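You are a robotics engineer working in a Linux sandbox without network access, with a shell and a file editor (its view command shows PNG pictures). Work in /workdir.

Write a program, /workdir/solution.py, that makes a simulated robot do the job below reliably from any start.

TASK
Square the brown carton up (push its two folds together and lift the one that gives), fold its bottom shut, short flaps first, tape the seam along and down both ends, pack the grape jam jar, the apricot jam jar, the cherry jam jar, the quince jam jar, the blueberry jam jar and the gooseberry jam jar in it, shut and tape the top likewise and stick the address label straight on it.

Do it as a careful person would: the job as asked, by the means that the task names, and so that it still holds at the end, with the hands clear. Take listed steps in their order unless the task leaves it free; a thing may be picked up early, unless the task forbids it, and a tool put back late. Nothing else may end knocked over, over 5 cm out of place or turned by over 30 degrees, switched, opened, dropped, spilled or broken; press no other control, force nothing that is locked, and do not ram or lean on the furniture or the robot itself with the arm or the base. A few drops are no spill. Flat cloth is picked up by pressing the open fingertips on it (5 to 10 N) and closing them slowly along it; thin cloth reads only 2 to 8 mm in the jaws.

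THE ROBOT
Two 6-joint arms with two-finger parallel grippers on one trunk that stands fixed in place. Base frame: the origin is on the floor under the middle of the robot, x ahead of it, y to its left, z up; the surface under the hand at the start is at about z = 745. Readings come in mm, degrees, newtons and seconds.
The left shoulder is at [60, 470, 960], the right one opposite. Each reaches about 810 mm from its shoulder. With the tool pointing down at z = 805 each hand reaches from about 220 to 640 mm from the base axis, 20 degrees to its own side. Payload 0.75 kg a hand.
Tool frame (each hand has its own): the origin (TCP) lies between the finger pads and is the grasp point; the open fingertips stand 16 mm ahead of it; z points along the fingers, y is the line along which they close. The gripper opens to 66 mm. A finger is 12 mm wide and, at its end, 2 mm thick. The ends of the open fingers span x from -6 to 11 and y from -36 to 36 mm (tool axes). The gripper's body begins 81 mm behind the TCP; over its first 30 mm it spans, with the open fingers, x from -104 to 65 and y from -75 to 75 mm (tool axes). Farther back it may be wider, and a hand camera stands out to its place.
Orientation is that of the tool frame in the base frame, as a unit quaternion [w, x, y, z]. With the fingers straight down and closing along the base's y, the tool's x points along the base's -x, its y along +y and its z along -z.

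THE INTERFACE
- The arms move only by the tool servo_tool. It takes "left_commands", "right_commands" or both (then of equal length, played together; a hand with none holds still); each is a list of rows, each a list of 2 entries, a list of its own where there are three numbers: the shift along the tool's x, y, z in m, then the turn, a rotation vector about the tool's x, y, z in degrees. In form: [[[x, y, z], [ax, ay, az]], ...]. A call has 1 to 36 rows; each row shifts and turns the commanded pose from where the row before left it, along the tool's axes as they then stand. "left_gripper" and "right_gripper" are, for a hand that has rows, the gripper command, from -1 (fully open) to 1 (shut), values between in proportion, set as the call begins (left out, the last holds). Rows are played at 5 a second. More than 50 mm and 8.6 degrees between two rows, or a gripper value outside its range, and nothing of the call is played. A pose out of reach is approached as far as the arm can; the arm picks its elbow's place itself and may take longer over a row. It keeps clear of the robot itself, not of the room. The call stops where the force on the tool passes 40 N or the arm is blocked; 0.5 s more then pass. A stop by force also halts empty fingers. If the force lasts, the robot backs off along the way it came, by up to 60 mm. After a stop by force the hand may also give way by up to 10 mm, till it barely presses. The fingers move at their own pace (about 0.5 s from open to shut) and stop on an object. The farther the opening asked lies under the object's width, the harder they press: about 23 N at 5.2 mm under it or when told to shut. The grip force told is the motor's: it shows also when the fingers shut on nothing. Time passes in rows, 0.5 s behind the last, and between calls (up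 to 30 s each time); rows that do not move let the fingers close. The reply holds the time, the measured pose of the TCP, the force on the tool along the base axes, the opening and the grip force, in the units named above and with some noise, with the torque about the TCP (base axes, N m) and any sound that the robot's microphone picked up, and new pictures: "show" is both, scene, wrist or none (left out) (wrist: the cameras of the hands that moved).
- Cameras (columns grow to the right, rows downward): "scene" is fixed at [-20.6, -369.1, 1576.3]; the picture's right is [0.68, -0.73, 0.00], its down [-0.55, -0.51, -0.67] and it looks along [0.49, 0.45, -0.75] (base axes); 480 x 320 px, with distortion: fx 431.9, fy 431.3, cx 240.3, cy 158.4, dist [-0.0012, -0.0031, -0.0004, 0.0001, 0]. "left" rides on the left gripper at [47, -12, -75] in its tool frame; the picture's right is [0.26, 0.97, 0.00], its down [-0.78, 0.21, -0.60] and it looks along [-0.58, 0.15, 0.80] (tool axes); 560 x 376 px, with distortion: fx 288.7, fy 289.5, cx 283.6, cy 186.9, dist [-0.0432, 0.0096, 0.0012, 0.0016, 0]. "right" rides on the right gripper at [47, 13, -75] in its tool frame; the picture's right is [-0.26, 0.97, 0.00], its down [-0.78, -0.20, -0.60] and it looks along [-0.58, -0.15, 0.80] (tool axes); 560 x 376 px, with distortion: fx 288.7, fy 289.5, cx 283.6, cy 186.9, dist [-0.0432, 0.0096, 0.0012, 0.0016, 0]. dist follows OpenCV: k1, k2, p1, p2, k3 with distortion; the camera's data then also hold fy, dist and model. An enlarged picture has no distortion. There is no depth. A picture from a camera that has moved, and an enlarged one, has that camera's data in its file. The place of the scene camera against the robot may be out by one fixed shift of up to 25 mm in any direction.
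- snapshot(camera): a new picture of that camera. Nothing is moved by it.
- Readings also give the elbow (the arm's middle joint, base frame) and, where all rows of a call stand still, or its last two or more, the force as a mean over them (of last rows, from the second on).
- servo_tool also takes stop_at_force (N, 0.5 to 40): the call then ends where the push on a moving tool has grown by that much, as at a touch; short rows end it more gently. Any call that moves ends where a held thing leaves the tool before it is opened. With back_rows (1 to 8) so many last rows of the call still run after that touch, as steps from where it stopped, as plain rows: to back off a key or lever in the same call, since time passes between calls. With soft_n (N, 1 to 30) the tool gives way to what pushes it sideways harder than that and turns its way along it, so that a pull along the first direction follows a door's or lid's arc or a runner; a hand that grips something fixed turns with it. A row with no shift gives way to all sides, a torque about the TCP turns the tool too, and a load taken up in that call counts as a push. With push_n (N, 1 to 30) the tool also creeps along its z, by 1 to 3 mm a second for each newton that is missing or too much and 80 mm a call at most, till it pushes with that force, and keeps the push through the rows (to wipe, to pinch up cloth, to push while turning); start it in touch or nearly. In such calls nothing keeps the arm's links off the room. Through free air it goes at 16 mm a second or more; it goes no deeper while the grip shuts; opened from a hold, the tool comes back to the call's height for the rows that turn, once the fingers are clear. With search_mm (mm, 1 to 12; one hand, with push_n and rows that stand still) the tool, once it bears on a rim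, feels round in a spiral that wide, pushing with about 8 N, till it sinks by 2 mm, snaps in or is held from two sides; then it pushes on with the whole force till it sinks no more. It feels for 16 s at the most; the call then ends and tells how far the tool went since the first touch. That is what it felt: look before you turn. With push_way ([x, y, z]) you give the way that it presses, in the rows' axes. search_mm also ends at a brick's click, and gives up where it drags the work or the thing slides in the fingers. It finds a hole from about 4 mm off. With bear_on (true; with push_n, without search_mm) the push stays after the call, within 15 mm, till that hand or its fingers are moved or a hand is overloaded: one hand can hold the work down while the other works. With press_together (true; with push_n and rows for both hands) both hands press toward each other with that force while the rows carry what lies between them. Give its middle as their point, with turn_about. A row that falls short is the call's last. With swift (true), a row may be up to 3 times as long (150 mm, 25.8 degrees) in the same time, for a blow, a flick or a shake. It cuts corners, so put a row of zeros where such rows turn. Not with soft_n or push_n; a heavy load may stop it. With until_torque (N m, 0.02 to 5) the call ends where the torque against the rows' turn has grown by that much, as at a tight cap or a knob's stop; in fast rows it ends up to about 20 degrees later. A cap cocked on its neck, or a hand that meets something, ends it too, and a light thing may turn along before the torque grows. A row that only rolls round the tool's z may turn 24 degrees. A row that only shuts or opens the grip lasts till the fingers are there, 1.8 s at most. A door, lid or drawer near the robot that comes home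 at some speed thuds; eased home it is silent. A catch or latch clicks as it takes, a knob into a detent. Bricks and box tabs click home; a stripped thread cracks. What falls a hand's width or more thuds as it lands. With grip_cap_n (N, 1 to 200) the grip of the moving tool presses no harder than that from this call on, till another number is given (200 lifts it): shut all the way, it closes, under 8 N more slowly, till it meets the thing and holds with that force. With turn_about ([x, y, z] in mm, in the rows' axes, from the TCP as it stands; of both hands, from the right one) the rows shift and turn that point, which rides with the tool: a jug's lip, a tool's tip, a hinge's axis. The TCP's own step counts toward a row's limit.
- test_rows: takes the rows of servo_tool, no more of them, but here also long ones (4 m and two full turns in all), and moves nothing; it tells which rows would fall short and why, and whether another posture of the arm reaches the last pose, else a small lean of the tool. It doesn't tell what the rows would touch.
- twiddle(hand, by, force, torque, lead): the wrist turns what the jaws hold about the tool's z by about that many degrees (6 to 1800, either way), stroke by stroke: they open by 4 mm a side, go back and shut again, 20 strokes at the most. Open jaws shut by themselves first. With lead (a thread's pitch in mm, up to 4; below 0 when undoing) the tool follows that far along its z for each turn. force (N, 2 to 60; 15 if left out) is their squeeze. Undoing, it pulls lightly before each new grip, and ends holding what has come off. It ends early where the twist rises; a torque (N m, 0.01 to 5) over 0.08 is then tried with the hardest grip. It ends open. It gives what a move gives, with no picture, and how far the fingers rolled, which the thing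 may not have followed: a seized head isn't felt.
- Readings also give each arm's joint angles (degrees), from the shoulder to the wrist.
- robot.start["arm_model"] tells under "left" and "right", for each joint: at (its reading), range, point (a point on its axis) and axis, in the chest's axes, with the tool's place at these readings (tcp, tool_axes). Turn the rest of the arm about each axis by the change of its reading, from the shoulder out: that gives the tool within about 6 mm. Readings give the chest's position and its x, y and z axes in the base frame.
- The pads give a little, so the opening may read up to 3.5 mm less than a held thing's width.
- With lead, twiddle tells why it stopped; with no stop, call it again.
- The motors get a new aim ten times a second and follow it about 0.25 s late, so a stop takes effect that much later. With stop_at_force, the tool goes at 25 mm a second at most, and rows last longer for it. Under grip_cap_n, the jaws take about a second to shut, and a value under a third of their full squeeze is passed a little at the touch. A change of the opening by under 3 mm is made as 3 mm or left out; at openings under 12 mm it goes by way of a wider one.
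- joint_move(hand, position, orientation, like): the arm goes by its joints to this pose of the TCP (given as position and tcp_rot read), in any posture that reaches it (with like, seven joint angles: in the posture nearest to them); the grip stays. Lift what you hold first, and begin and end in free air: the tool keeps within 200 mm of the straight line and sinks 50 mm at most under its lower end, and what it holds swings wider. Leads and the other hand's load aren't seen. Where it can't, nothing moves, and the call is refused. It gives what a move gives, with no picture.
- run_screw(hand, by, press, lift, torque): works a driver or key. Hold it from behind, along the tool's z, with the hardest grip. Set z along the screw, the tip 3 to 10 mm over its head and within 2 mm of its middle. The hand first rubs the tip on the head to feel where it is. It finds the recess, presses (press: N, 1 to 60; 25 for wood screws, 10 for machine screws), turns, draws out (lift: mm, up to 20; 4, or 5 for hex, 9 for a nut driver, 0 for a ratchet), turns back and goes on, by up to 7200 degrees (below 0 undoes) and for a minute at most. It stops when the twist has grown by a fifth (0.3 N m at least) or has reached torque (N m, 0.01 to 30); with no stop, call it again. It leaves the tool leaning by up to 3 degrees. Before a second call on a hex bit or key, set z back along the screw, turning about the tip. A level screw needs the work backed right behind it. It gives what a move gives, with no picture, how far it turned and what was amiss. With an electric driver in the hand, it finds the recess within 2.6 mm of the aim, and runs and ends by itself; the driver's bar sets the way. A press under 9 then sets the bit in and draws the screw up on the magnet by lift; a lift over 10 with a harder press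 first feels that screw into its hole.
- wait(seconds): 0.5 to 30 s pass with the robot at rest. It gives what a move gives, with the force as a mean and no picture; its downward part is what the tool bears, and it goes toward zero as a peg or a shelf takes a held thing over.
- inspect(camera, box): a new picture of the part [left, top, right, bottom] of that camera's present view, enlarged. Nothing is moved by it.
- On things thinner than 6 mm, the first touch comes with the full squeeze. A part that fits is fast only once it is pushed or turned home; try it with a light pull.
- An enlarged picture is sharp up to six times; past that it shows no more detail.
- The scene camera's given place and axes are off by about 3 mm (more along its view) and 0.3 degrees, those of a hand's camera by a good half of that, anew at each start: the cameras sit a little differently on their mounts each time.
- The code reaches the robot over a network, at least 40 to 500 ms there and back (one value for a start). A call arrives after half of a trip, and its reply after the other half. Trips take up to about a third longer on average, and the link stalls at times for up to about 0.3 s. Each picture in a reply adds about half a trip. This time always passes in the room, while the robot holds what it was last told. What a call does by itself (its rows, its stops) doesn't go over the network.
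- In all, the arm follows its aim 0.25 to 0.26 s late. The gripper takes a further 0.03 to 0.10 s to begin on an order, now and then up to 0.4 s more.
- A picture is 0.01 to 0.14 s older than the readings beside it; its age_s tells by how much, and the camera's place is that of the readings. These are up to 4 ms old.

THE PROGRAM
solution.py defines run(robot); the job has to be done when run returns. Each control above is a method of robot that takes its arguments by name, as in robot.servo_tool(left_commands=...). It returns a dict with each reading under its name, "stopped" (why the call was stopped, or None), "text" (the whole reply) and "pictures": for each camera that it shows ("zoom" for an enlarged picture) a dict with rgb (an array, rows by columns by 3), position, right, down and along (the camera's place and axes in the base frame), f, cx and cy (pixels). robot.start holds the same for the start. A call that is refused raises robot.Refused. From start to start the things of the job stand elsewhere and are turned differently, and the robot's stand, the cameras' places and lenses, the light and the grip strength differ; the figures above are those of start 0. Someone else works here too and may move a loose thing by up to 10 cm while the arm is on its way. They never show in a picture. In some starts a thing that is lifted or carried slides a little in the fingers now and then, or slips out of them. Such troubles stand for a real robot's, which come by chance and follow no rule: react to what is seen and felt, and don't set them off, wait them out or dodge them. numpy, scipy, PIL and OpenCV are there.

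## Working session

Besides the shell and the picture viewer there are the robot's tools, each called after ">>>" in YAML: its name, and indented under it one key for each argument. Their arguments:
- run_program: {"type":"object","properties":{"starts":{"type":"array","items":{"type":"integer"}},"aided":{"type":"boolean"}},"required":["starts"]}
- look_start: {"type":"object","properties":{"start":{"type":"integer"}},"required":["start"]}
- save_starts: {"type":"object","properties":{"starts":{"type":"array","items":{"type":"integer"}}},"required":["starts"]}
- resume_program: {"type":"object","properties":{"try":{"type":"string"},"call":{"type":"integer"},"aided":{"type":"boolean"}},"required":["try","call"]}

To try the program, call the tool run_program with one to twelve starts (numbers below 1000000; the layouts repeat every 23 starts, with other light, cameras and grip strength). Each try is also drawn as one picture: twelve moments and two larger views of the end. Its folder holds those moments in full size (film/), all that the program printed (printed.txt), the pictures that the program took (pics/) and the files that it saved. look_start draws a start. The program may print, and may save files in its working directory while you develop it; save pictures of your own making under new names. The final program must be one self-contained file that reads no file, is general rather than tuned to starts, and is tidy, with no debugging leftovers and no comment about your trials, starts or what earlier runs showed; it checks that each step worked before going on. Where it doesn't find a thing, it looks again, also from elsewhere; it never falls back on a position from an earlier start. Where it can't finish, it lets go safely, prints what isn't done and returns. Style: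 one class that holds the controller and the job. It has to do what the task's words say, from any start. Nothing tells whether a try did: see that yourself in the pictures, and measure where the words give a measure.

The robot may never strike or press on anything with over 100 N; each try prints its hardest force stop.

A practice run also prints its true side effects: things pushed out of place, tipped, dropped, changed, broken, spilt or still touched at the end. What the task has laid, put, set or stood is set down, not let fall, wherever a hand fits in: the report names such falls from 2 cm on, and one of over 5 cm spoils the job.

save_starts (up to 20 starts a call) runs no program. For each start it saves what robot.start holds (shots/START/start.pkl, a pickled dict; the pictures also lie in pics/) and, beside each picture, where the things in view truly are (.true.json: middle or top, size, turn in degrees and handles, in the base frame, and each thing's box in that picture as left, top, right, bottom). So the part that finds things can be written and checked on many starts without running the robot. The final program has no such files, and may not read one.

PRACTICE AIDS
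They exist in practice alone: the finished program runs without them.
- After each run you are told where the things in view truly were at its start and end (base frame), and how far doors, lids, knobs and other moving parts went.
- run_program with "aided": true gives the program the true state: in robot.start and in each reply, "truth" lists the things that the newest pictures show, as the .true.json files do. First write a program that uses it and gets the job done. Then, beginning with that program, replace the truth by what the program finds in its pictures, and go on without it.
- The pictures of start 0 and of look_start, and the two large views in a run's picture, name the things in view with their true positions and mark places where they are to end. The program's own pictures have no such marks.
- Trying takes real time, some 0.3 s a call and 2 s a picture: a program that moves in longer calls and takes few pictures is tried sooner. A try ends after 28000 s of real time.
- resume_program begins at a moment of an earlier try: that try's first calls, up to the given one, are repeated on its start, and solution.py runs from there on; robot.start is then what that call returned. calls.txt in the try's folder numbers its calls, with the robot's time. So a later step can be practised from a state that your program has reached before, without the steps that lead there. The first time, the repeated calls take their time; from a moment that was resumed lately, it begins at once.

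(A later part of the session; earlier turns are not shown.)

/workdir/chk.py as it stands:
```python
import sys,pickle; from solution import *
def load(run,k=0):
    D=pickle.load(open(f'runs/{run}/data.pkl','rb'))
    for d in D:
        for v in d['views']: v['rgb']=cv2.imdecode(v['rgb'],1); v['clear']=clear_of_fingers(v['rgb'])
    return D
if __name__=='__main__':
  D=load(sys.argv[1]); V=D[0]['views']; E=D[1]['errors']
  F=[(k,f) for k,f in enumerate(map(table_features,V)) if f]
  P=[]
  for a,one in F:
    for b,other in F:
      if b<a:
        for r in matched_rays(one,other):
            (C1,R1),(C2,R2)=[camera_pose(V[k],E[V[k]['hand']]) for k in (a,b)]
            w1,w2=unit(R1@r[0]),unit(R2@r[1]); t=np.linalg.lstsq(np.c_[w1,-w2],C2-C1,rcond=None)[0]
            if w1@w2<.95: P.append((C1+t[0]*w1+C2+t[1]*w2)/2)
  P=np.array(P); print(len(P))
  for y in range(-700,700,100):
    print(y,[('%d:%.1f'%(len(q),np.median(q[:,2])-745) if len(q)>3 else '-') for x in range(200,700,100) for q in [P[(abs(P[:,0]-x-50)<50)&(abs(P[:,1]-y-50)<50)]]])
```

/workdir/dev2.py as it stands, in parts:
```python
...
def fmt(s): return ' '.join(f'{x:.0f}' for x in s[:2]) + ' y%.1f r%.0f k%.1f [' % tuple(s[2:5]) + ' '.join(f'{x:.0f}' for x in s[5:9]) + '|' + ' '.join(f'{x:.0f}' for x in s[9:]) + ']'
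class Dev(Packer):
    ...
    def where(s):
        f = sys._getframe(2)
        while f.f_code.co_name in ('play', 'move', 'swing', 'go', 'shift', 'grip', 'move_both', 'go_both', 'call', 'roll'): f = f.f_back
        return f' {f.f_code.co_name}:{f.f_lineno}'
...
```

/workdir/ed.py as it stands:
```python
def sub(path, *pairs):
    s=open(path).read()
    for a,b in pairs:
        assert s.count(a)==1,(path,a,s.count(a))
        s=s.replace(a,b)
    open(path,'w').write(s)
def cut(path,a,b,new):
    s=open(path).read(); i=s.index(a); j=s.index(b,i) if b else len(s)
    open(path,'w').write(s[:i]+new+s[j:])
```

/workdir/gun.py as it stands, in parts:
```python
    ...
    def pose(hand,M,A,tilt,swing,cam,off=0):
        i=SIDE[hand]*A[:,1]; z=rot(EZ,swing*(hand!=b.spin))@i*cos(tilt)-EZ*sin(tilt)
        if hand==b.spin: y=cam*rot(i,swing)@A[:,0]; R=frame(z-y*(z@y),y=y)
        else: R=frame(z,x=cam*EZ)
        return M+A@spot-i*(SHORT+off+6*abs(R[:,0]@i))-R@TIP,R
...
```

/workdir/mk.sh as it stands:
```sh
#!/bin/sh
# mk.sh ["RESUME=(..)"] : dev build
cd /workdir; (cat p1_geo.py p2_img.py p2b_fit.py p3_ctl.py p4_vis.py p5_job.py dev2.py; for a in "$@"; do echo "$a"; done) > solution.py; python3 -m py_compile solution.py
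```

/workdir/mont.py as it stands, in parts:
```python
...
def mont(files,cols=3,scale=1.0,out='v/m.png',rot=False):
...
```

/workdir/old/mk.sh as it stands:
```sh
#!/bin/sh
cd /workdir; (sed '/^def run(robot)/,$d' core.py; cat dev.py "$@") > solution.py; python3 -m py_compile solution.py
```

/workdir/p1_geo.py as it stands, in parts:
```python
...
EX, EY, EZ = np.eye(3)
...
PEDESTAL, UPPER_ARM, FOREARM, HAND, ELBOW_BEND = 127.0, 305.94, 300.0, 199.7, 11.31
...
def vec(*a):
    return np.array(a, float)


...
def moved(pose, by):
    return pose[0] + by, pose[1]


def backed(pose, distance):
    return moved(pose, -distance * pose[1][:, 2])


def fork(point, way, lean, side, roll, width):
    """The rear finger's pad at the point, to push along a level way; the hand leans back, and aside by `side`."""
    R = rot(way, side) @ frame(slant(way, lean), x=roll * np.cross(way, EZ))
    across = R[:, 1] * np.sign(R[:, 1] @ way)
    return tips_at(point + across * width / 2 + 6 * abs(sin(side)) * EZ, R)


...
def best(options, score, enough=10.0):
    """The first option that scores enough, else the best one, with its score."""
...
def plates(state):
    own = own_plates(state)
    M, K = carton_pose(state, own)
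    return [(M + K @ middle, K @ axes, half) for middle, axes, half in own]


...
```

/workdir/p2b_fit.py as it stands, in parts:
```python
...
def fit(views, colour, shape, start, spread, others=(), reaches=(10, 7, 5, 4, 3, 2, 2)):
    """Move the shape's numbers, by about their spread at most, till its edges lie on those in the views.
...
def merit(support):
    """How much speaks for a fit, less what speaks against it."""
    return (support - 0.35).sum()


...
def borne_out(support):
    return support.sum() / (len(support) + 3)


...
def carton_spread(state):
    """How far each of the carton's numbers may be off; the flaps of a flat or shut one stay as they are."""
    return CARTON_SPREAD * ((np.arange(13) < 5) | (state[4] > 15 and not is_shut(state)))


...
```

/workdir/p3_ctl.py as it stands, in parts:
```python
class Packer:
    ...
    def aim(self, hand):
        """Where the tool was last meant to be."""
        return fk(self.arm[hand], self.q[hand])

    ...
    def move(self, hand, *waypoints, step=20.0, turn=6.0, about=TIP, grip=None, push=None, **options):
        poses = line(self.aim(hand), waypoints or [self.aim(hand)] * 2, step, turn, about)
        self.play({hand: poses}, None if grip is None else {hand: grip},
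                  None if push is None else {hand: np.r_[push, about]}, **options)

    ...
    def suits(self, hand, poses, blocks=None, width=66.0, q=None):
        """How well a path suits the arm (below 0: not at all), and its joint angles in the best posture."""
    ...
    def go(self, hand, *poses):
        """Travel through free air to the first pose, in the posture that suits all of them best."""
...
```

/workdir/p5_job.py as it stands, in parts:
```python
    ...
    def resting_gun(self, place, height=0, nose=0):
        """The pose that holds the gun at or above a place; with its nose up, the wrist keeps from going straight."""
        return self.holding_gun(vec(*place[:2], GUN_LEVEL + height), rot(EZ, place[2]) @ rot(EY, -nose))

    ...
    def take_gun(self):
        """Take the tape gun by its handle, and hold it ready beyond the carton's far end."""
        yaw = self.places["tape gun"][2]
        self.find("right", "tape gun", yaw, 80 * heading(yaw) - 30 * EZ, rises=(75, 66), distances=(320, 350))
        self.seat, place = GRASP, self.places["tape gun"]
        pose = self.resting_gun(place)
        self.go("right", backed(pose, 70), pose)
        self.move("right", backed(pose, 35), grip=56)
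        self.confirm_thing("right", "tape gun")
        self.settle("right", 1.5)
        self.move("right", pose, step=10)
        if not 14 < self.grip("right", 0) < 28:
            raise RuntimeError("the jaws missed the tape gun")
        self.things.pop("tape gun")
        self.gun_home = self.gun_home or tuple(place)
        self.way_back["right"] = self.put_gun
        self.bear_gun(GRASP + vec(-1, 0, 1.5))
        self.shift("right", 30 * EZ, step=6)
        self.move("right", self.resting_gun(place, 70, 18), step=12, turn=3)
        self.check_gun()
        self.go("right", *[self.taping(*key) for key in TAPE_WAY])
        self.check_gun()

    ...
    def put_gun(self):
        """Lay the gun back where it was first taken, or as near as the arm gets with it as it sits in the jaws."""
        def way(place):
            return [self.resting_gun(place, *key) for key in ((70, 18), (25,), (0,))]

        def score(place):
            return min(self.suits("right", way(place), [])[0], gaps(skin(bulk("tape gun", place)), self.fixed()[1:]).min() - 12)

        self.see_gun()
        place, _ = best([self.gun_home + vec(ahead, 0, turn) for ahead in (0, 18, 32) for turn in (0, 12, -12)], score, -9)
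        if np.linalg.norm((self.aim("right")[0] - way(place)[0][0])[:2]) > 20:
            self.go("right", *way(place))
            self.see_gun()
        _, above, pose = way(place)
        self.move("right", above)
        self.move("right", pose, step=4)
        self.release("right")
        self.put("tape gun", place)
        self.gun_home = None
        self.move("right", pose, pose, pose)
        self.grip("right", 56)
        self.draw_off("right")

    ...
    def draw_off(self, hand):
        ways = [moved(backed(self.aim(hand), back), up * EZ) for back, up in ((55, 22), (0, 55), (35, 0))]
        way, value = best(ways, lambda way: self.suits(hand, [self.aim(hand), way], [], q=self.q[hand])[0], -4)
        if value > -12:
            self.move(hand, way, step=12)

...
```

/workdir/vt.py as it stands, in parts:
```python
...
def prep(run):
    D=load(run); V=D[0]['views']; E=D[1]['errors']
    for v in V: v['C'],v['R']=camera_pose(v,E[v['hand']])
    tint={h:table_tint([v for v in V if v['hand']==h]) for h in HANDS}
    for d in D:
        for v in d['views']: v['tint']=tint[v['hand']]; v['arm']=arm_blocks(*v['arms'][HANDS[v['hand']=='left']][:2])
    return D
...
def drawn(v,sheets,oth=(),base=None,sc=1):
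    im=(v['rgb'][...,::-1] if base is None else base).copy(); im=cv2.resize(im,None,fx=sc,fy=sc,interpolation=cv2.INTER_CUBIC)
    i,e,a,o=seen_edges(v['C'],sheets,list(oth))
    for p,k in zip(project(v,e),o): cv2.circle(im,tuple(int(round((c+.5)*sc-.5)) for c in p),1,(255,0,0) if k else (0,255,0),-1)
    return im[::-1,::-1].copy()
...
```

```bash
cd /workdir && python3 - <<'EOF'
from ed import *
sub('p1_geo.py',('''def fork(point''','''def behind(pose):
    """By how much the wrist is farther back than the robot's own body allows near the table."""
    return 178 - (pose[0] - HAND * pose[1][:, 2])[0]


def ahead(pose):
    return moved(pose, max(0, behind(pose)) * EX)


def fork(point'''))
sub('p5_job.py',('''        self.go("right", backed(pose, 70), pose)
        self.move("right", backed(pose, 35), grip=56)''','''        self.go("right", ahead(backed(pose, 70)), pose)
        self.move("right", ahead(backed(pose, 35)), grip=56)'''),
('self.move("right", self.resting_gun(place, 70, 18), step=12, turn=3)','self.move("right", ahead(self.resting_gun(place, 70, 18)), step=12, turn=3)'),
('return [self.resting_gun(place, *key) for key in ((70, 18), (25,), (0,))]','return [ahead(self.resting_gun(place, 70, 18)), self.resting_gun(place, 25), self.resting_gun(place)]'),
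('self.gun_home + vec(ahead, 0, turn) for ahead in (0, 18, 32)','self.gun_home + vec(on, 0, turn) for on in (0, 18, 32)'),
('''        way, value = best(ways, lambda way: self.suits(hand, [self.aim(hand), way], [], q=self.q[hand])[0], -4)''',
'''        ways = [way for way in ways if behind(way) < max(0, behind(self.aim(hand))) + 1]
        way, value = best(ways, lambda way: self.suits(hand, [self.aim(hand), way], [], q=self.q[hand])[0], -4)'''))
EOF
grep -vE "^\.(see|conf)" runs/126_start202/log.txt | awk '/^\.13[0-9] /{f=1} f' | head -50 | cut -c1-200; cat vt.py mont.py | head -60
```

```text
.130 p square_up:1628 |l [322 136 885] e[2.9 7.4 -3.7] F[-4 4 -3] w26 |r [378 -15 888] e[9.6 -8.9 -0.8] F[-6 -9 -1] w26
.132 p square_up:1631 |l [300 224 888] e[-0.8 -1.2 0 ] F[2 -2 -3] w25 |r [388 -102 889] e[0.7 0.3 0.4] F[5 2 -2] w26
.133 s park:1196 |l [285 263 964] e[1.4 -1.9 0.6] F[6 -4 -2] w25
.134 s park:1196 |l [286 297 1130] e[-1.7 0.6 -1.2] F[-7 2 -5] w25
.135 p park:1198 |l [286 297 1131] e[-1.8 0.7 -0.4] F[-5 2 -6] w66
.136 s park:1196 |r [287 -294 1128] e[-0.9 1.6 -4 ] F[0 0 -5] w26
.137 p park:1198 |r [287 -295 1128] e[-0.5 0.5 -3.8] F[-1 -1 -4] w66
  BOX 349 59 y62.6 r0 k98.4 [-0 -4 -5 4|3 1 0 1] 0.87/423
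TURN left [335.   10.  144.5] [35, 2, 40, 15, 0, -1] 44
.140 s carry:1576 |l [298 122 1019] e[-2.5 3.2 1.9] F[-8 8 -4] w66
.143 p carry:1578 |l [300 119 944] e[0.2 0.3 1.4] F[2 -1 0] w66
.144 p pinch:1569 |l [300 119 944] e[0.3 0.4 1.4] F[2 -2 0] w2
.145 p carry:1581 |l [271 -28 960] e[1.1 0.2 1.1] F[2 -4 0] w2
.146 p carry:1583 |l [262 -39 945] e[0.3 1.1 0.1] F[-2 7 -4] w2
.147 p carry:1584 |l [262 -39 945] e[0.3 0.9 0.3] F[-1 6 -2] w2
.148 p carry:1586 |l [262 -39 946] e[0.7 0.8 0.8] F[-1 4 -2] w30
.149 p carry:1587 |l [239 -35 1020] e[0.6 1.3 -1.6] F[-1 11 -6] w30
.150 s park:1196 |l [290 295 1132] e[2.2 -1.3 0.8] F[6 -5 5] w30
.151 p park:1198 |l [290 294 1132] e[1.7 -1.5 0.8] F[5 -3 4] w66
  BOX 334 -2 y145.2 r0 k89.5 [-0 1 91 -1|1 2 2 0] 0.82/432
SHOVE [ 0.8 11.5  0.  -0.7] (1, 0) 4
.154 s clasp:1639 |l [236 63 1022] e[0.7 -0.4 7.9] F[1 -1 4] w66
.155 s clasp:1639 |l [237 62 952] e[1.7 -1.9 8 ] F[1 -1 4] w66
.156 s clasp:1639 |r [288 -309 1229] e[-2.6 0.4 -1.1] F[-6 -2 -9] w66
.157 s clasp:1639 |r [149 -402 1357] e[3.6 1.8 -1 ] F[2 -1 -8] w66
.158 s clasp:1639 |r [431 -75 950] e[1.8 -3.9 5.8] F[-16 -12 -4] w66
.161 p clasp:1644 |l [258 48 904] e[0.6 0.6 -0.2] F[0 3 -1] w66 |r [408 -56 903] e[1 0.1 -0.6] F[6 5 0] w66
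.162 p clasp:1644 |l [265 45 905] e[0.4 1.9 0.9] F[-5 5 3] w66 |r [399 -51 905] e[-1.5 0.4 0.8] F[-1 -7 -2] w66
.163 p clasp:1644 |l [265 53 905] e[-0.5 -2.4 1.1] F[-3 -3 2] w66 |r [401 -41 904] e[0.4 -0.4 0.5] F[17 7 2] w66
.164 p clasp:1644 |l [262 60 903] e[0.6 1.2 -0.5] F[0 2 -1] w66 |r [406 -44 904] e[1.6 -0.8 0 ] F[4 2 0] w66
.165 p clasp:1644 |l [239 76 945] e[2 0.1 0.7] F[2 -5 1] w66 |r [430 -61 945] e[0.6 0 1.2] F[5 4 0] w66
.166 s park:1196 |l [293 308 1225] e[1.7 -1.2 -5.1] F[0 -1 -5] w66
.167 s park:1196 |l [290 296 1133] e[2.3 -0.3 1.5] F[7 -4 6] w66
.168 s park:1196 |r [293 -262 1346] e[-0.5 1.6 1.4] F[3 4 10] w66
.169 s park:1196 |r [291 -316 1214] e[-1.5 1.7 5 ] F[0 2 4] w66
.170 s park:1196 |r [290 -296 1134] e[2.6 -0.3 2.2] F[8 2 6] w66
  BOX 334 14 y-36.7 r0 k88.8 [88 -1 -2 2|2 0 1 2] 0.83/408
== 2 shutting and taping its bottom
MARK 2 call 172 t396 cpu59 mb247
  BOX 334 15 y-36.7 r0 k88.6 [88 -1 -2 2|2 -0 1 2] 0.83/409
ROLL ('left', 15, -20, 1) -3
.175 s roll_flap:1717 |l [343 143 926] e[-0.6 -1.9 6.2] F[2 -1 2] w66
.176 s roll_flap:1717 |l [318 70 920] e[-2.7 1.8 3.7] F[-7 5 4] w66
TROUBLE crease_short_flaps:1733/roll_flap:1718/confirm:1373/check_place:1365 the carton isn't where it was call 178
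.179 p let_go:2292 |l [319 70 920] e[-1.7 1.1 3.7] F[-6 4 3] w66
.180 p draw_off:2282 |l [337 121 940] e[0.5 -0.7 -0.2] F[3 -2 -2] w66
.181 p let_go:2292 |r [289 -296 1132] e[1.4 -0.5 -0.1] F[3 2 2] w66
.182 p draw_off:2282 |r [291 -310 1205] e[-0.4 0.4 -1.1] F[1 2 0] w66
.183 s park:1196 |l [353 168 989] e[2.6 -1.1 -2.8] F[8 -4 -4] w66
.184 s park:1196 |l [288 296 1126] e[0.3 0.4 -5.1] F[0 1 -4] w66
"""vision test helpers"""
from chk import *; from mont import mont
import time
def prep(run):
    D=load(run); V=D[0]['views']; E=D[1]['errors']
    for v in V: v['C'],v['R']=camera_pose(v,E[v['hand']])
    tint={h:table_tint([v for v in V if v['hand']==h]) for h in HANDS}
    for d in D:
        for v in d['views']: v['tint']=tint[v['hand']]; v['arm']=arm_blocks(*v['arms'][HANDS[v['hand']=='left']][:2])
    return D
def others(d):
    A=d['views'][0]['arms']; return [PLATFORM][:0]+[b for n,bl in d['things'].items() if n!='leaflet' for b in bl]+[b for h in HANDS for b in arm_blocks(*A[h][:2])[:4]+arm_blocks(*A[h][:2])[5:]]
def drawn(v,sheets,oth=(),base=None,sc=1):
    im=(v['rgb'][...,::-1] if base is None else base).copy(); im=cv2.resize(im,None,fx=sc,fy=sc,interpolation=cv2.INTER_CUBIC)
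    i,e,a,o=seen_edges(v['C'],sheets,list(oth))
    for p,k in zip(project(v,e),o): cv2.circle(im,tuple(int(round((c+.5)*sc-.5)) for c in p),1,(255,0,0) if k else (0,255,0),-1)
    return im[::-1,::-1].copy()
def surv(k):
    V=pickle.load(open(f'surv/{k}.pkl','rb'))[0]; T=pickle.load(open(f'truth/{k}.pkl','rb'))
    tint={h:table_tint([v for v in V if v['hand']==h]) for h in HANDS}
    for v in V: v['tint']=tint[v['hand']]; v['arm']=[]
    return V,T
import cv2,numpy as np,sys,os,glob
def mont(files,cols=3,scale=1.0,out='v/m.png',rot=False):
    ims=[]
    for f in files:
        im=cv2.imread(f) if isinstance(f,str) else f
        if rot: im=np.ascontiguousarray(im[::-1,::-1])
        if scale!=1: im=cv2.resize(im,None,fx=scale,fy=scale,interpolation=cv2.INTER_CUBIC if scale>1 else cv2.INTER_AREA)
        if isinstance(f,str): cv2.putText(im,os.path.basename(f)[:-4],(3,16),0,0.55,(255,255,0),2)
        ims.append(im)
    H=max(i.shape[0] for i in ims);W=max(i.shape[1] for i in ims)
    rows=(len(ims)+cols-1)//cols
    M=np.zeros((rows*H,cols*W,3),np.uint8)
    for k,im in enumerate(ims): M[k//cols*H:k//cols*H+im.shape[0],k%cols*W:k%cols*W+im.shape[1]]=im
    cv2.imwrite(out,M)
if __name__=='__main__':
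    mont(sys.argv[4:],int(sys.argv[2]),float(sys.argv[3]),sys.argv[1])
```

```bash
cd /workdir && ./mk.sh "MAXTROUBLE=14" && cat > t57.py <<'EOF'
from chk import *; from mont import mont
import sys
D=load(sys.argv[1]); lo,hi=int(sys.argv[2]),int(sys.argv[3])
ims=[]
for d in D:
    if lo<=d['n']<=hi:
        for v in d['views']:
            im=v['rgb'][::-1,::-1,::-1].copy(); cv2.putText(im,f"{d['kind']} {v['n']} {v['hand']}",(3,16),0,0.55,(255,255,0),2); ims.append(im)
mont(ims,int(sys.argv[4]) if len(sys.argv)>4 else 2,float(sys.argv[5]) if len(sys.argv)>5 else 0.8,'v/m.png')
EOF
python3 t57.py 126_start202 137 154; grep -nE "^ *(14[3-9]|15[01])\b" runs/126_start202/calls.txt | cut -c1-300
```

```text
143:143 335.3 s servo_tool
144:144 337.5 s servo_tool
145:145 343.3 s servo_tool
146:146 346.1 s servo_tool
147:147 347.8 s servo_tool
148:148 349.8 s servo_tool
149:149 352.0 s servo_tool
150:150 354.2 s joint_move
151:151 356.2 s servo_tool
```

View /workdir/v/m.png

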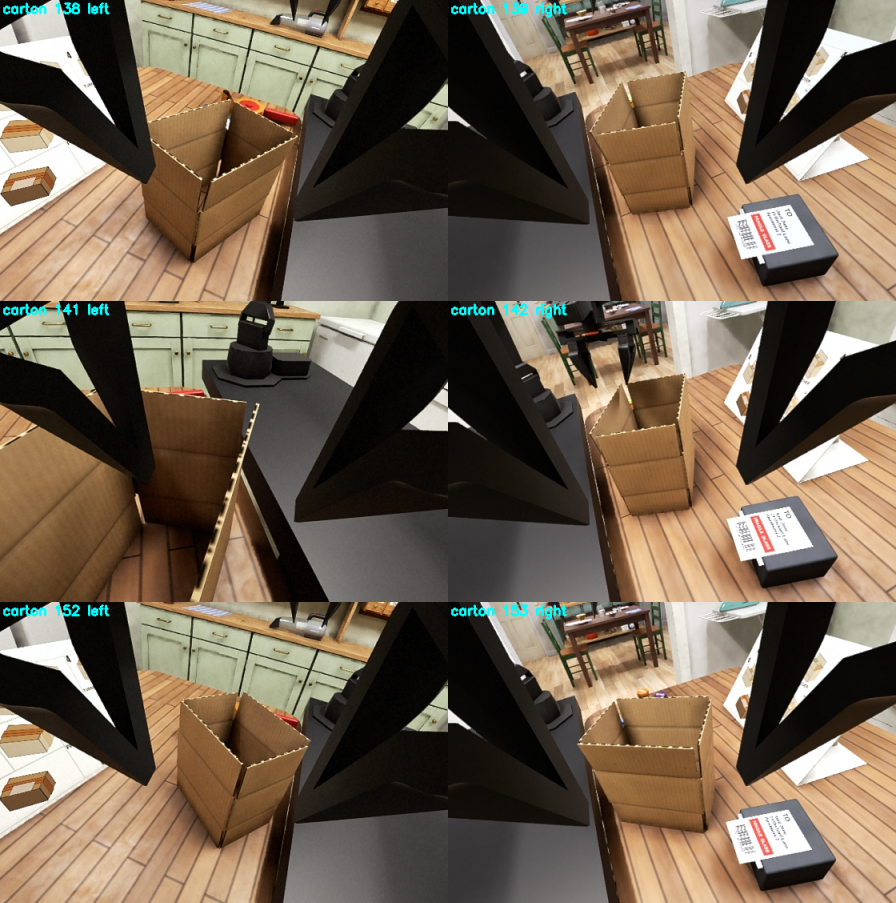

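```bash
cd /workdir && cat p2b_fit.py; cat p2_img.py
```

```text
# ---------------------------------------------------------------------- colours

def log_colours(rgb):
    """Log brightness, and the log ratios of red to green and of green to blue."""
    r, g, b = np.log(cv2.GaussianBlur(rgb.astype(np.float32), (0, 0), 0.7) + 6).transpose(2, 0, 1)
    return np.stack([(r + g) / 2, r - g, g - b], -1)


def table_tint(views):
    """By how much a camera's colour ratios on the table differ from those of its wood in white light."""
    x, y = np.meshgrid(np.arange(280, 600, 8), np.arange(-600, 600, 8))
    plane, seen = np.stack([x, y, np.full_like(x, TABLE)], -1), []
    for view in views:
        pixels = project(view, plane)
        seen.append(sample(log_colours(view["rgb"]), pixels)[sample(view["clear"], pixels, nearest=True) > 0, 1:])
    red, yellow = np.concatenate(seen).T
    red, excess = red[red > 0.13], (yellow - red)[red > 0.13]
    wood = excess < np.percentile(excess, 20)
    for _ in range(6):
        wood = abs(excess - np.median(excess[wood])) < 0.05
    return np.median(red[wood]) + vec(0, np.median(excess[wood])) - WOOD


def likeness(view, colour):
    """How much each pixel looks like the named colour (0 to 1), and then its log colours; the view keeps the last."""
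    if view.get("colour") != colour:
        light, red, yellow = (log_colours(view["rgb"]) - np.float32([0, *view["tint"]])).transpose(2, 0, 1)
        depth = np.hypot(red, yellow)
        if colour == "card":
            tests = (yellow - 0.92 * red - 0.1) / 0.09, (red - 0.04) / 0.05, light - 2.6
        elif colour == "white":
            tests = (0.22 - depth) / 0.1, (light - np.percentile(light, 85) + 0.45) / 0.3
        else:
            hue, width, least = HUES[colour]
            tests = 2 - 2 * abs(wrap(np.degrees(np.arctan2(yellow, red)) - hue)) / width, (depth - least) / 0.15, light - 3
        image = np.stack([np.prod(np.clip(tests, 0, 1), 0), light, red, yellow], -1).astype(np.float32)
        view.update(colour=colour, likeness=image)
    return view["likeness"]


# ---------------------------------------------------------------------- fitting sheets to pictures
# A sheet is a block whose faces look along its y. A shape makes sheets of a row of numbers: x, y, yaw and more.

def level(middle, yaw, length, width, thickness=0.1):
    return middle, rot(EZ, yaw) @ rot(EX, 90), vec(length, thickness, width) / 2


def disc(middle, radius, thickness):
    return [level(middle, yaw, 2 * radius, 0.27 * radius, thickness) for yaw in range(0, 180, 15)]


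def lid_shape(x):
    return disc(x - 5 * EZ, JAR_RADIUS - 1, 10)


def gun_shape(x):
    middle, axes = vec(*x[:2], GUN_LEVEL), rot(EZ, x[2])
    return [level(middle + 5 * axes[:, 0], x[2], 134, 22, 20), *disc(middle + axes @ ROLL + 26 * EZ, 38, 0.1)]


def label_shape(x, height=LABEL_LEVEL):
    return [level(vec(*x[:2], height), x[2], LABEL_LENGTH, LABEL_WIDTH)]


def board_shape(x):
    return [level(vec(*x[:2], TABLE + 5), x[2], 270, 180, 10)]


def leaflet_shape(x):
    return [block((-210, 0, 0), (210, 2, 282), vec(*x[:2], TABLE), rot(EZ, x[2] - 90) @ rot(EX, -20))]


LOOKS = {"tape gun": ("red", gun_shape), "label": ("white", label_shape), "board": ("card", board_shape),
         "leaflet": ("white", leaflet_shape), **{name: (name, lid_shape) for name in JARS}}


def first_hits(origin, ways, blocks):
    """For rays along unit ways: the number of the first block met (-1 for none), and how far off it is."""
    middles, axes, halves = map(np.array, zip(*blocks))
    start = np.einsum("bj,bjk->bk", origin - middles, axes)
    step = 1 / (np.einsum("nj,bjk->nbk", ways, axes, optimize=True) + 1e-9)
    near, far = (-start * step - halves * abs(step)).max(2), (-start * step + halves * abs(step)).min(2)
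    distance = np.where((near < far) & (near > 0), near, 9999)
    return np.where(distance.min(1) < 9999, distance.argmin(1), -1), distance.min(1)


@cache
def rim_of(length, width):
    """Points round a rectangle of these half sizes in the plane of x and z, and the outward ways there."""
    def spaced(half):
        return np.linspace(-half, half, 2 * max(1, round(half / 6)) + 1)[1::2]

    return np.array([(a * length, 0, t, a, 0, 0) for a in (-1, 1) for t in spaced(width)]
                    + [(t, 0, a * width, 0, 0, a) for a in (-1, 1) for t in spaced(length)])


def rims(sheets):
    """Points round the sheets: the number of each one's sheet, its place and its outward way."""
    parts = [(k, middle, axes, rim_of(half[0], half[2])) for k, (middle, axes, half) in enumerate(sheets)]
    return (np.concatenate([[k] * len(rim) for k, _, _, rim in parts]),
            np.concatenate([middle + rim[:, :3] @ axes.T for _, middle, axes, rim in parts]),
            np.concatenate([rim[:, 3:] @ axes.T for _, _, axes, rim in parts]))


def seen_edges(origin, sheets, others=()):
    """The rim points that show as edges from a place: their numbers, places and ways across, and which are outline."""
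    owner, points, outward = rims(sheets)
    _, axes, halves = map(np.array, zip(*sheets))
    normals, rays = axes[owner, :, 1], points - origin
    distance = np.linalg.norm(rays, axis=1, keepdims=True)
    across = np.cross(rays, np.cross(outward, normals))
    across *= (np.sign((across * outward).sum(1)) / np.linalg.norm(across, axis=1))[:, None]
    points = points + across * (halves[owner, 1] * abs((across * normals).sum(1)))[:, None]
    front, depth = first_hits(origin, (points - across - origin) / distance, [*sheets, *others])
    behind, beyond = first_hits(origin, (points + 3 * across - origin) / distance, sheets)
    flush = (behind >= 0) & (abs(beyond - distance[:, 0]) < 25) & (abs((axes[behind, :, 1] * normals).sum(1)) > 0.96)
    i = np.flatnonzero(((front == owner) | (depth > distance[:, 0] - 8)) & ~flush)
    return i, points[i], across[i], behind[i] < 0


def edge_offsets(view, colour, points, across, outline, reach):
    """Each point's pixel, mm per pixel across its edge, how far that way the picture has an edge, and how clear."""
    pixels = project(view, points)
    normal = project(view, points + across) - pixels
    scale = np.linalg.norm(normal, axis=1, keepdims=True)
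    normal, steps = normal / scale, np.arange(-16, 17) * np.maximum(0.7, reach * scale / 7)
    lines = pixels[:, None] + steps[..., None] * normal[:, None]
    profile = sum(sample(likeness(view, colour), lines + t * normal[:, None, ::-1] * (1, -1)) for t in range(-4, 5, 2)) / 5
    drop = 0.4 * (profile[:, :-4] - profile[:, 4:]) + 0.6 * (profile[:, 1:-3] - profile[:, 3:-1])
    contrast, steps = np.tanh(np.linalg.norm(drop[..., 1:], axis=-1) / 0.3), steps[:, 2:-2]
    strength = np.where(outline[:, None], 0.7 * drop[..., 0] + 0.3 * contrast, 0.7 * contrast).clip(0)
    weights = (strength * np.exp(-0.5 * (steps / (reach * scale + 0.7)) ** 2)) ** 6 + 1e-30
    weights *= abs(np.arange(steps.shape[1]) - weights.argmax(1)[:, None]) <= 2
    weights /= weights.sum(1, keepdims=True)
    return pixels, normal / scale, (weights * steps).sum(1) / scale[:, 0], (weights * strength).sum(1)


def fit(views, colour, shape, start, spread, others=(), reaches=(10, 7, 5, 4, 3, 2, 2)):
    """Move the shape's numbers, by about their spread at most, till its edges lie on those in the views.

    Gives the numbers, and for each edge point in sight how well the pictures bear it out (0 to 1).
    """
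    x, free, support = vec(*start), np.flatnonzero(spread), []
    for reach in reaches:
        sheets, support = shape(x), []
        moves = np.array([rims(shape(x + 0.1 * np.eye(len(x))[k]))[1] for k in free]) / 0.1 - rims(sheets)[1] / 0.1
        stiffness = vec(*spread)[free] ** -2
        H, pull = np.diag(stiffness), (start - x)[free] * stiffness
        for view in views:
            found = seen_edges(view["C"], sheets, [*others, *view["arm"]])
            clear = sample(view["clear"], project(view, found[1]), nearest=True) > 0
            if clear.any():
                i, points, across, outline = (part[clear] for part in found)
                pixels, normal, offset, strength = edge_offsets(view, colour, points, across, outline, reach)
                J = ((project(view, points + moves[:, i]) - pixels) * normal).sum(2)
                weight = 0.3 * strength**2 / (reach**2 / 2 + offset**2)
                H, pull = H + J * weight @ J.T, pull + J @ (weight * offset)
                foreign = sample(likeness(view, colour), project(view, points - 5 * across))[:, 0] < 0.15
                support += list(np.where(foreign & outline & (colour == "card"), -0.3,
                                         np.minimum(strength / 0.45, 1) * np.exp(-(offset / 3.5) ** 2)))
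        x[free] += np.linalg.solve(H, pull)
    return x, np.array(support)


def merit(support):
    """How much speaks for a fit, less what speaks against it."""
    return (support - 0.35).sum()


def likeliest(fits, lead=0):
    """The fit with the most merit, given the first one's lead."""
    return fits[np.argmax([merit(support) + lead * (k == 0) for k, (_, support) in enumerate(fits)])]


def borne_out(support):
    return support.sum() / (len(support) + 3)


def search(views, colour, shape, guess, span, turns, taken, pitch=8):
    """The three likeliest starts for a fit, from a sweep of the shape's outline over turns and places not taken."""
    grid = np.mgrid[-span:span + 1:pitch, -span:span + 1:pitch, :1].reshape(3, -1).T
    for place in taken:
        grid = grid[np.linalg.norm(grid[:, :2] + guess[:2] - place[:2], axis=1) > 40]
    images = [np.where(view["clear"], likeness(view, colour)[..., 0] + 1, -99).astype(np.float32) for view in views]
    found = []
    for turn in turns:
        x, total = guess + turn * np.eye(len(guess))[2], -1e-6 * (grid**2).sum(1)
        sheets = shape(x)
        for view, image in zip(views, images):
            _, points, across, outline = seen_edges(view["C"], sheets)
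            inside, outside = (sample(image, project(view, grid[:, None] + (points + side * pitch * across)[outline]), True)
                               for side in (-0.7, 0.7))
            total += np.where(np.minimum(inside, outside) > 0, inside - outside, 0).sum(1)
        x[:2] += grid[total.argmax(), :2]
        found.append((total.max(), x))
    return [x for _, x in sorted(found, key=lambda pair: -pair[0])[:3]]


def locate(views, colour, shape, guess, spread, span, turns=(0,), others=(), lead=None, taken=()):
    """The best fit of the shape within the span and the turns of the guess, which itself counts if it has a lead."""
    starts = [guess] * bool(lead) + search(views, colour, shape, guess, span, turns, taken)
    return likeliest([fit(views, colour, shape, start, spread, others) for start in starts], lead or 0)


def carton_spread(state):
    """How far each of the carton's numbers may be off; the flaps of a flat or shut one stay as they are."""
    return CARTON_SPREAD * ((np.arange(13) < 5) | (state[4] > 15 and not is_shut(state)))


def fit_carton(views, guesses, others, span=110, turns=(0, -8, 8, -16, 16)):
    """The carton's state that suits the views best, near one of the guesses or with another skew and other flaps."""
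    def from_(start):
        return fit(views, "card", plates, start, carton_spread(start), others)

    def scan(k, values):
        one = np.arange(13) == k
        trials = [fit(views, "card", plates, np.where(one, value, found[0]), one * 12, others, (7, 4, 2)) for value in values]
        return likeliest([found, from_(likeliest(trials)[0])], 5)

    found = likeliest([locate(views, "card", plates, guess, carton_spread(guess), span, turns, others, 3)
                       for guess in guesses], 12)
    found = scan(4, range(5, 140, 15))
    if carton_spread(found[0])[5]:
        for k in range(5, 9):
            found = scan(k, range(-30, 106, 15))
    for jolt in np.random.default_rng(0).normal(0, 0.35, (8, 13)) * CARTON_SPREAD * (np.arange(13) < 5):
        found = likeliest([found, from_(found[0] + jolt)], 2)
    return from_(plainest(found[0]))


def slots_in(views, flat):
    """How much darker than the card beside them the places are where the flat's upper side should have its slots."""
    middle, u, v = ground(flat)
    across, along = np.arange(-11, 12) + SHORT - LONG, np.arange(58, 110, 4)
    depths = []
    for view, side in product(views, (-1, 1)):
        pixels = project(view, middle + 2 * BOARD * EZ + across[:, None, None] * u + side * along[:, None] * v)
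        if sample(view["clear"], pixels, nearest=True).all():
            light = sample(likeness(view, "card"), pixels)[..., 1].mean(1)
            depths.append((np.minimum(light[:-8], light[8:]) - light[4:-4]).max())
    return np.mean(depths or 0)


def seat_of(x):
    """The point of the gun at the TCP and the tool's axes, in the gun's frame, from that point's x and z and the pitch."""
    return vec(x[0], 0, x[1]), down(0, -x[2])


def fit_seat(view):
    """How the gun sits in the jaws: roughly by the red patch that its handle makes, then by the handle's edges.

    The handle is so near the camera that it is fitted at five times its size.
    """
    def patch(x):
        point, R = seat_of(x)
        points = 5 * (edges - point) @ R
        rays = (points - near["C"]) @ near["R"]
        hull = cv2.convexHull(project(near, points[abs(rays[:, :2]).max(1) < 1.9 * rays[:, 2]]).astype(np.int32))
        return redness[cv2.fillConvexPoly(np.zeros(redness.shape, np.uint8), hull, 1) > 0].sum()

    def handle(x):
        point, R = seat_of(x)
        return [(5 * (middle - point) @ R, R.T @ axes, 5 * half)
                for middle, axes, half in (level(vec(20, 0, 17), 0, 98, 13), block((-29, 10.9, -13), (67, 11, 12)))]

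    (p, R), colours = view["tool"], likeness(view, "red")
    near = {**view, "C": 5 * (view["C"] - p) @ R, "R": R.T @ view["R"], "arm": []}
    edges = np.array([(x, a * y, b * z) for x, a, b, (y, z) in product(range(-65, 70, 2), (-1, 1), (-1, 1), ((11, 12), (6, 17)))])
    light, red = colours[..., 1], colours[..., 2] - colours[..., 3]
    redness = np.where(red > np.maximum(0.25, 14 * np.exp(-light)), 1, -np.clip(light - 3, 0, 0.6))
    starts = [max((vec(47, z, pitch) for pitch in np.arange(-25, 66, 1.5)), key=patch) for z in range(-11, 26, 2)]
    return likeliest([fit([near], "red", handle, start, (3, 2, 2), reaches=(10, 7, 5, 3, 2))
                      for start in sorted(starts, key=patch, reverse=True)[:4]], 1)


# ---------------------------------------------------------------------- pictures

def project(view, points):
    """Pixels of base-frame points in a view; points behind the camera land far outside."""
    X = (np.asarray(points, float) - view["C"]) @ view["R"]
    z = np.maximum(X[..., 2], 1e-3)
    x, y = np.clip(X[..., 0] / z, -2, 2), np.clip(X[..., 1] / z, -2, 2)
    k1, k2, p1, p2, _ = view["dist"]
    r2 = x * x + y * y
    g = 1 + k1 * r2 + k2 * r2 * r2
    return np.stack([view["cx"] + view["f"] * (x * g + 2 * p1 * x * y + p2 * (r2 + 2 * x * x)),
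                     view["cy"] + view["fy"] * (y * g + p1 * (r2 + 2 * y * y) + 2 * p2 * x * y)], -1)


def sample(image, pixels, nearest=False):
    """The image's values at an array of pixels; zero outside."""
    u = np.asarray(pixels, np.float32)
    if not u.size:
        return np.zeros(u.shape[:-1] + image.shape[2:])
    flat = u if u.ndim == 3 else u.reshape(1, -1, 2)
    out = cv2.remap(image, flat[..., 0], flat[..., 1], cv2.INTER_NEAREST if nearest else cv2.INTER_LINEAR)
    return out.reshape(u.shape[:-1] + image.shape[2:])


def clear_of_fingers(rgb):
    """Mask of a hand's picture without the large black shapes at its lower rim."""
    level = cv2.GaussianBlur(rgb.max(2), (0, 0), 1.5)
    dark = (level < 0.27 * np.percentile(level, 85)).astype(np.uint8)
    _, parts = cv2.connectedComponents(cv2.morphologyEx(dark, cv2.MORPH_OPEN, np.ones((5, 5))))
    rim = np.r_[parts[-1], parts[110:, 0], parts[110:, -1]]
    return cv2.erode(1 - np.isin(parts, rim[rim > 0]).astype(np.uint8), np.ones((7, 7)), borderValue=0)


def camera_pose(view, errors):
    """Where a hand's camera truly is, given the errors of the joints' zeros, of its seat and of the pedestal."""
    p, R = fk(arm_at(view["hand"], errors[12:]), view["q"] + errors[:6])
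    place, axes = view["in_tool"]
    return p + R @ (place + errors[6:9]), R @ rot(errors[9:12]) @ axes


def table_features(view):
    """SIFT features of the view laid flat on the table: places, rays and descriptors."""
    cell, height = 1.25, TABLE + 5

    def laid(low, high, pitch):
        x, y = np.meshgrid(np.arange(low[0], high[0], pitch), np.arange(low[1], high[1], pitch))
        plane = np.stack([x, y, np.full(x.shape, height)], -1)
        pixels, near = project(view, plane), np.linalg.norm(plane - view["C"], axis=-1) < 2 * (view["C"][2] - TABLE)
        return plane, pixels, sample(cv2.erode(view["clear"], np.ones((7, 7))), pixels, nearest=True) * near

    plane, _, mask = laid((170, -750), (900, 750), 10)
    if mask.sum() < 50:
        return None
    plane, pixels, mask = laid(plane[mask > 0].min(0), plane[mask > 0].max(0), cell)
    flat = sample(cv2.cvtColor(view["rgb"], cv2.COLOR_RGB2GRAY), pixels)
    sift = cv2.SIFT_create(contrastThreshold=0.01, edgeThreshold=12)
    keys = {(round(k.pt[0]), round(k.pt[1])): k for k in sift.detect(flat, mask) if k.size > 3}
    for key in keys.values():
        key.angle = 0
    keys, descriptors = sift.compute(flat, list(keys.values()))
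    if len(keys) < 10:
        return None
    places = plane[0, 0] + cell * np.array([(*k.pt, 0) for k in keys])
    return places, (places - view["C"]) @ view["R"], np.sqrt(descriptors / descriptors.sum(1, keepdims=True))


def matched_rays(one, other):
    """Pairs of rays to the same marks on the table, from the features of two views."""
    distance = np.sqrt(np.maximum(2 - 2 * one[2] @ other[2].T, 0))
    distance[np.linalg.norm(one[0][:, None] - other[0], axis=2) > 95] = 2
    nearest, two = distance.argmin(1), np.partition(distance, 1, axis=1)
    mutual = distance.argmin(0)[nearest] == np.arange(len(nearest))
    i = np.flatnonzero(mutual & (two[:, 0] < np.minimum(0.85 * two[:, 1], 0.55)))
    if len(i) >= 10:
        _, inliers = cv2.findHomography(one[0][i, :2], other[0][nearest[i], :2], cv2.RANSAC, 2.5)
        if inliers is not None and inliers.sum() >= 10:
            i = i[inliers[:, 0] > 0][:80]
            return np.stack([one[1][i], other[1][nearest[i]]], 1)
    return np.zeros((0, 2, 3))


def common_marks(views):
    """For each mark that two views share: the numbers of those views, and their rays to it."""
    features = [(k, found) for k, found in enumerate(map(table_features, views)) if found]
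    matches = [((a, b), matched_rays(one, other)) for a, one in features for b, other in features if b < a]
    pairs = np.array([pair for pair, rays in matches for _ in rays])
    if len(pairs) < 200:
        raise RuntimeError("the table shows too few marks")
    return pairs, np.concatenate([rays for _, rays in matches])
```

```bash
cd /workdir && cat chk.py | head -30; cat > t58.py <<'EOF'
from vt import *
D=prep('126_start202'); d=[d for d in D if d['n']==153][0]
V=d['views']; oth=[b for n,bl in d['things'].items() if n!='leaflet' for b in bl]
ims=[]
for f in (0,91):
    x=d['found'].copy(); x[7]=f
    x,s=fit(V,'card',plates,x,carton_spread(x),oth); print(fmt(x),merit(s),borne_out(s),len(s))
    for v in V:
        im=drawn(v,plates(x),oth+v['arm'],sc=2); ims.append(im[170:640,300:800])
mont(ims,2,1,'v/m.png')
EOF
python3 t58.py
```

```text
import sys,pickle; from solution import *
def load(run,k=0):
    D=pickle.load(open(f'runs/{run}/data.pkl','rb'))
    for d in D:
        for v in d['views']: v['rgb']=cv2.imdecode(v['rgb'],1); v['clear']=clear_of_fingers(v['rgb'])
    return D
if __name__=='__main__':
  D=load(sys.argv[1]); V=D[0]['views']; E=D[1]['errors']
  F=[(k,f) for k,f in enumerate(map(table_features,V)) if f]
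  P=[]
  for a,one in F:
    for b,other in F:
      if b<a:
        for r in matched_rays(one,other):
            (C1,R1),(C2,R2)=[camera_pose(V[k],E[V[k]['hand']]) for k in (a,b)]
            w1,w2=unit(R1@r[0]),unit(R2@r[1]); t=np.linalg.lstsq(np.c_[w1,-w2],C2-C1,rcond=None)[0]
            if w1@w2<.95: P.append((C1+t[0]*w1+C2+t[1]*w2)/2)
  P=np.array(P); print(len(P))
  for y in range(-700,700,100):
    print(y,[('%d:%.1f'%(len(q),np.median(q[:,2])-745) if len(q)>3 else '-') for x in range(200,700,100) for q in [P[(abs(P[:,0]-x-50)<50)&(abs(P[:,1]-y-50)<50)]]])
334 -3 y145.3 r0 k89.5 [-1 -0 -6 -0|1 2 2 -0] 172.4429558063098 0.7839062172311642 392
334 -2 y145.3 r0 k89.3 [-1 -1 90 -1|1 2 1 -1] 173.4528689091834 0.7500066564018175 428
```

View /workdir/v/m.png

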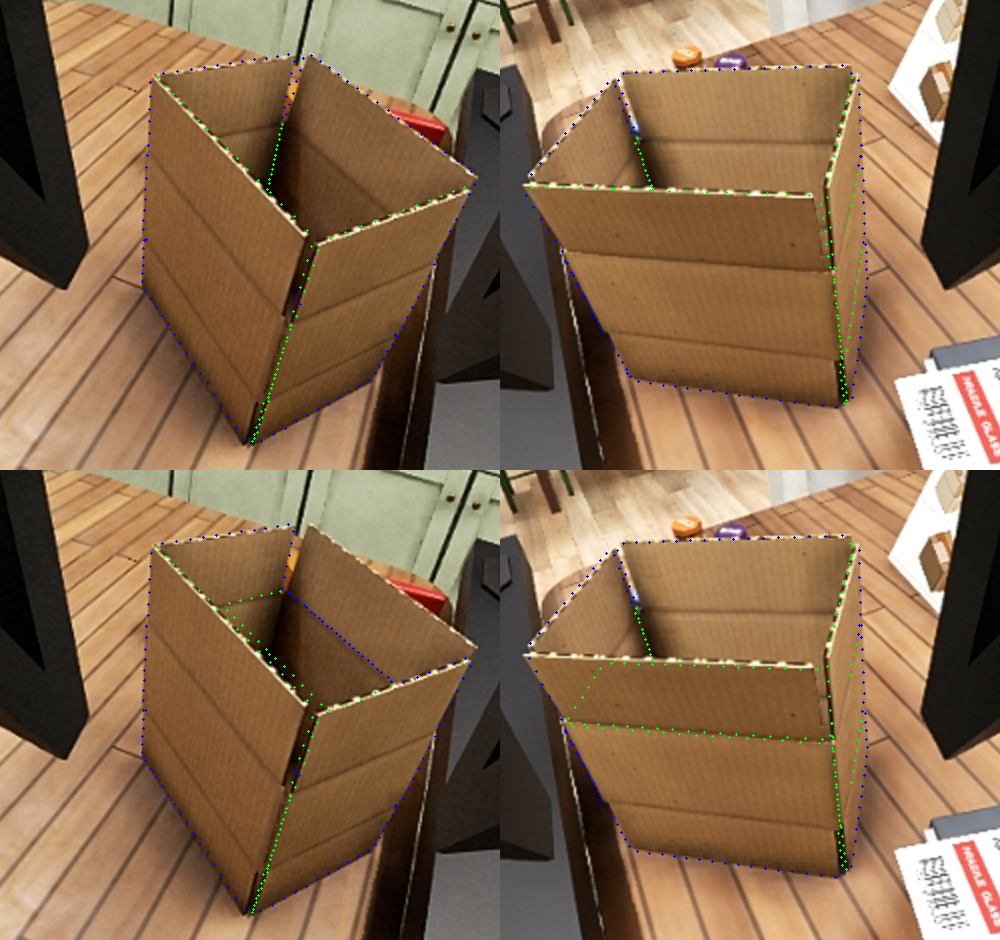

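```bash
cd /workdir && ls -la runs/1[12]*/data.pkl | awk '{printf "%s:%dM ", $9, $5/1e6}' | sed 's#runs/##g; s#/data.pkl##g'; free -g | head -2
```

```text
110_start4:12M 111_start4:6M 112_start4:9M 113_start0:6M 113_start1:5M 113_start10:5M 113_start11:5M 113_start2:6M 113_start3:6M 113_start5:6M 113_start6:6M 113_start7:5M 113_start8:6M 113_start9:6M 114_start12:6M 114_start13:6M 114_start14:7M 114_start15:6M 114_start16:6M 114_start17:6M 114_start18:6M 114_start19:6M 114_start20:6M 114_start21:6M 114_start22:7M 115_start0:32M 115_start21:7M 115_start9:32M 116_start26:19M 116_start9:30M 117_start0:16M 117_start21:20M 118_start21:23M 118_start28:12M 119_start10:19M 119_start13:18M 119_start29:36M 120_start47:20M 120_start48:20M 120_start51:34M 120_start54:17M 120_start59:22M 120_start61:18M 121_start47:5M 122_start74:16M 123_start80:20M 124_start80:8M 125_start107:16M 125_start113:20M 125_start120:15M 125_start143:18M 125_start166:17M 125_start97:18M 126_start184:50M 126_start185:52M 126_start186:46M 126_start189:26M 126_start190:51M 126_start192:46M 126_start194:47M 126_start199:46M 126_start200:52M 126_start202:34M 126_start206:51M 126_start212:30M                total        used        free      shared  buff/cache   available
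Mem:               3           0           3           0           0           3
```

```bash
cd /workdir && sed -i "s/if d\['kind'\]!='carton' or d\['by'\]!='find_carton': continue/if d['kind']!='carton' or d.get('by')!='find_carton' or 'found' not in d: continue/" t59.py && time python3 t59.py && cat > t60.py <<'EOF'
import pickle,numpy as np
R=pickle.load(open('/tmp/alts.pkl','rb'))
def sup(P,pen,thr):
    s=np.where((P[:,1]>0)&(P[:,2]<.15),-.3,P[:,0])
    if pen is not None: s=np.where((P[:,1]>0)&(np.minimum(P[:,3],P[:,4])>thr),np.minimum(s,pen),s)
    return s
for pen,thr in ((None,0),(0,.7),(-.3,.7),(-.3,.4),(-.3,.9),(-.6,.7)):
    m=np.array([max((sup(P,pen,thr)-.35).sum() for k,y,P in alts)-(sup(P0,pen,thr)-.35).sum() for _,_,_,P0,alts in R])
    b=np.array([sup(P0,pen,thr).sum()/(len(P0)+3) for _,_,_,P0,_ in R])
    print(pen,thr,'margin pct',np.percentile(m,[50,80,90,95,98,100]).round(),'n>0',(m>0).sum(),'n>5',(m>5).sum(),'borne',np.percentile(b,[0,2,10,50]).round(2))
pen,thr=-.3,.7
for run,n,x,P0,alts in R:
    m=[((sup(P,pen,thr)-.35).sum()-(sup(P0,pen,thr)-.35).sum(),(sup(P,None,0)-.35).sum()-(sup(P0,None,0)-.35).sum(),k,y) for k,y,P in alts]
    if max(m)[0]>-2 or max(a[1] for a in m)>0: print(run,n,x[2:9].round(),np.round(max(m)),'%.2f %.2f'%(sup(P0,pen,thr).mean(),sup(P0,None,0).mean()))
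EOF
python3 t60.py
```

```text
295
None 0 margin pct [-14.  -8.  -3.   0.   4.  24.] n>0 16 n>5 4 borne [0.02 0.33 0.68 0.82]
0 0.7 margin pct [-14.  -8.  -5.  -1.   4.  22.] n>0 14 n>5 6 borne [-0.01  0.27  0.64  0.79]
-0.3 0.7 margin pct [-15.  -9.  -6.   1.   6.  28.] n>0 16 n>5 7 borne [-0.1   0.18  0.61  0.78]
-0.3 0.4 margin pct [-15.  -9.  -4.   2.  10.  29.] n>0 20 n>5 12 borne [-0.11  0.15  0.56  0.75]
-0.3 0.9 margin pct [-15.  -9.  -4.   0.   6.  28.] n>0 17 n>5 7 borne [-0.07  0.2   0.63  0.79]
-0.6 0.7 margin pct [-16.  -9.  -6.   2.   9.  35.] n>0 19 n>5 8 borne [-0.19  0.1   0.57  0.77]
116_start9 158 [51.  0. 99. -1. -0. -1. -4.] [ 6.  6.  6. 27.] 0.74 0.78
118_start21 223 [78.  0. 40.  6. -1. -2. -2.] [17.  9.  7. 58.] 0.20 0.33
118_start21 240 [79.  0. 39.  6. -1.  2.  2.] [ 1. -4.  7. 57.] 0.26 0.38
118_start21 250 [79.  0. 39.  7. -0.  1.  1.] [ 1. -2.  7. 56.] 0.25 0.36
118_start21 260 [79.  0. 39.  7. -0. -0.  1.] [ 3. -0.  7. 56.] 0.26 0.37
119_start10 214 [179.  90.  92.   4.  -0. 107.   2.] [ 17. -12.   7.   0.] 0.18 0.26
119_start10 230 [ 65.  90. 128. -11.  -2.  -9. -23.] [25. 24.  6. 55.] -0.10 0.02
119_start10 246 [63.  0. 58. -5.  4.  3. -1.] [28. 18.  6. 91.] 0.00 0.12
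120_start47 95 [ 4. 90. 38. -3. -5. -2.  0.] [ 3.  4.  6. 30.] 0.61 0.72
120_start54 149 [-0. 90. 37. -3. -0. -3. -0.] [ 2.  1.  6. 28.] 0.67 0.75
120_start54 178 [ 89.  90.  32.  -1.   5. -14.   1.] [ 3.  1.  5. 30.] 0.15 0.24
125_start97 142 [-204.   90.  178.    5.   -2.   -1.    0.] [ 8.  2.  5. 51.] 0.31 0.41
125_start97 163 [-203.   90.  178.    4.   -3.   -0.    0.] [ 3. -3.  5. 50.] 0.28 0.40
126_start186 84 [ 4. 90. 37. -4. 18. -3. -1.] [-5.  0.  5. 28.] 0.71 0.77
126_start189 134 [38.  0. 75. -1.  1.  0. -2.] [ -1. -14.   8.  29.] 0.83 0.89
126_start190 141 [ 6. 90. 38. -1. -1.  0. -5.] [ 3.  3.  6. 29.] 0.61 0.65
126_start199 152 [146.   0.  90.   1.   2. -10.  -0.] [-11.  -8.   7.  28.] 0.81 0.82
126_start202 86 [ 5. 90. 37. -2. -2. -4. -3.] [-0.  0.  5. 28.] 0.46 0.70
126_start202 120 [75.  0. 76. -0. -5. -4.  3.] [13. -3.  6. 27.] 0.61 0.81
126_start202 139 [63.  0. 98.  1. -5. -6.  4.] [ -0. -12.   6.  28.] 0.64 0.78
126_start206 332 [-62.  90.  88.   1.  -2.   4.   1.] [ 0.  0.  5. 61.] 0.72 0.74
real	1m14.800s
user	2m21.644s
sys	0m2.424s
```

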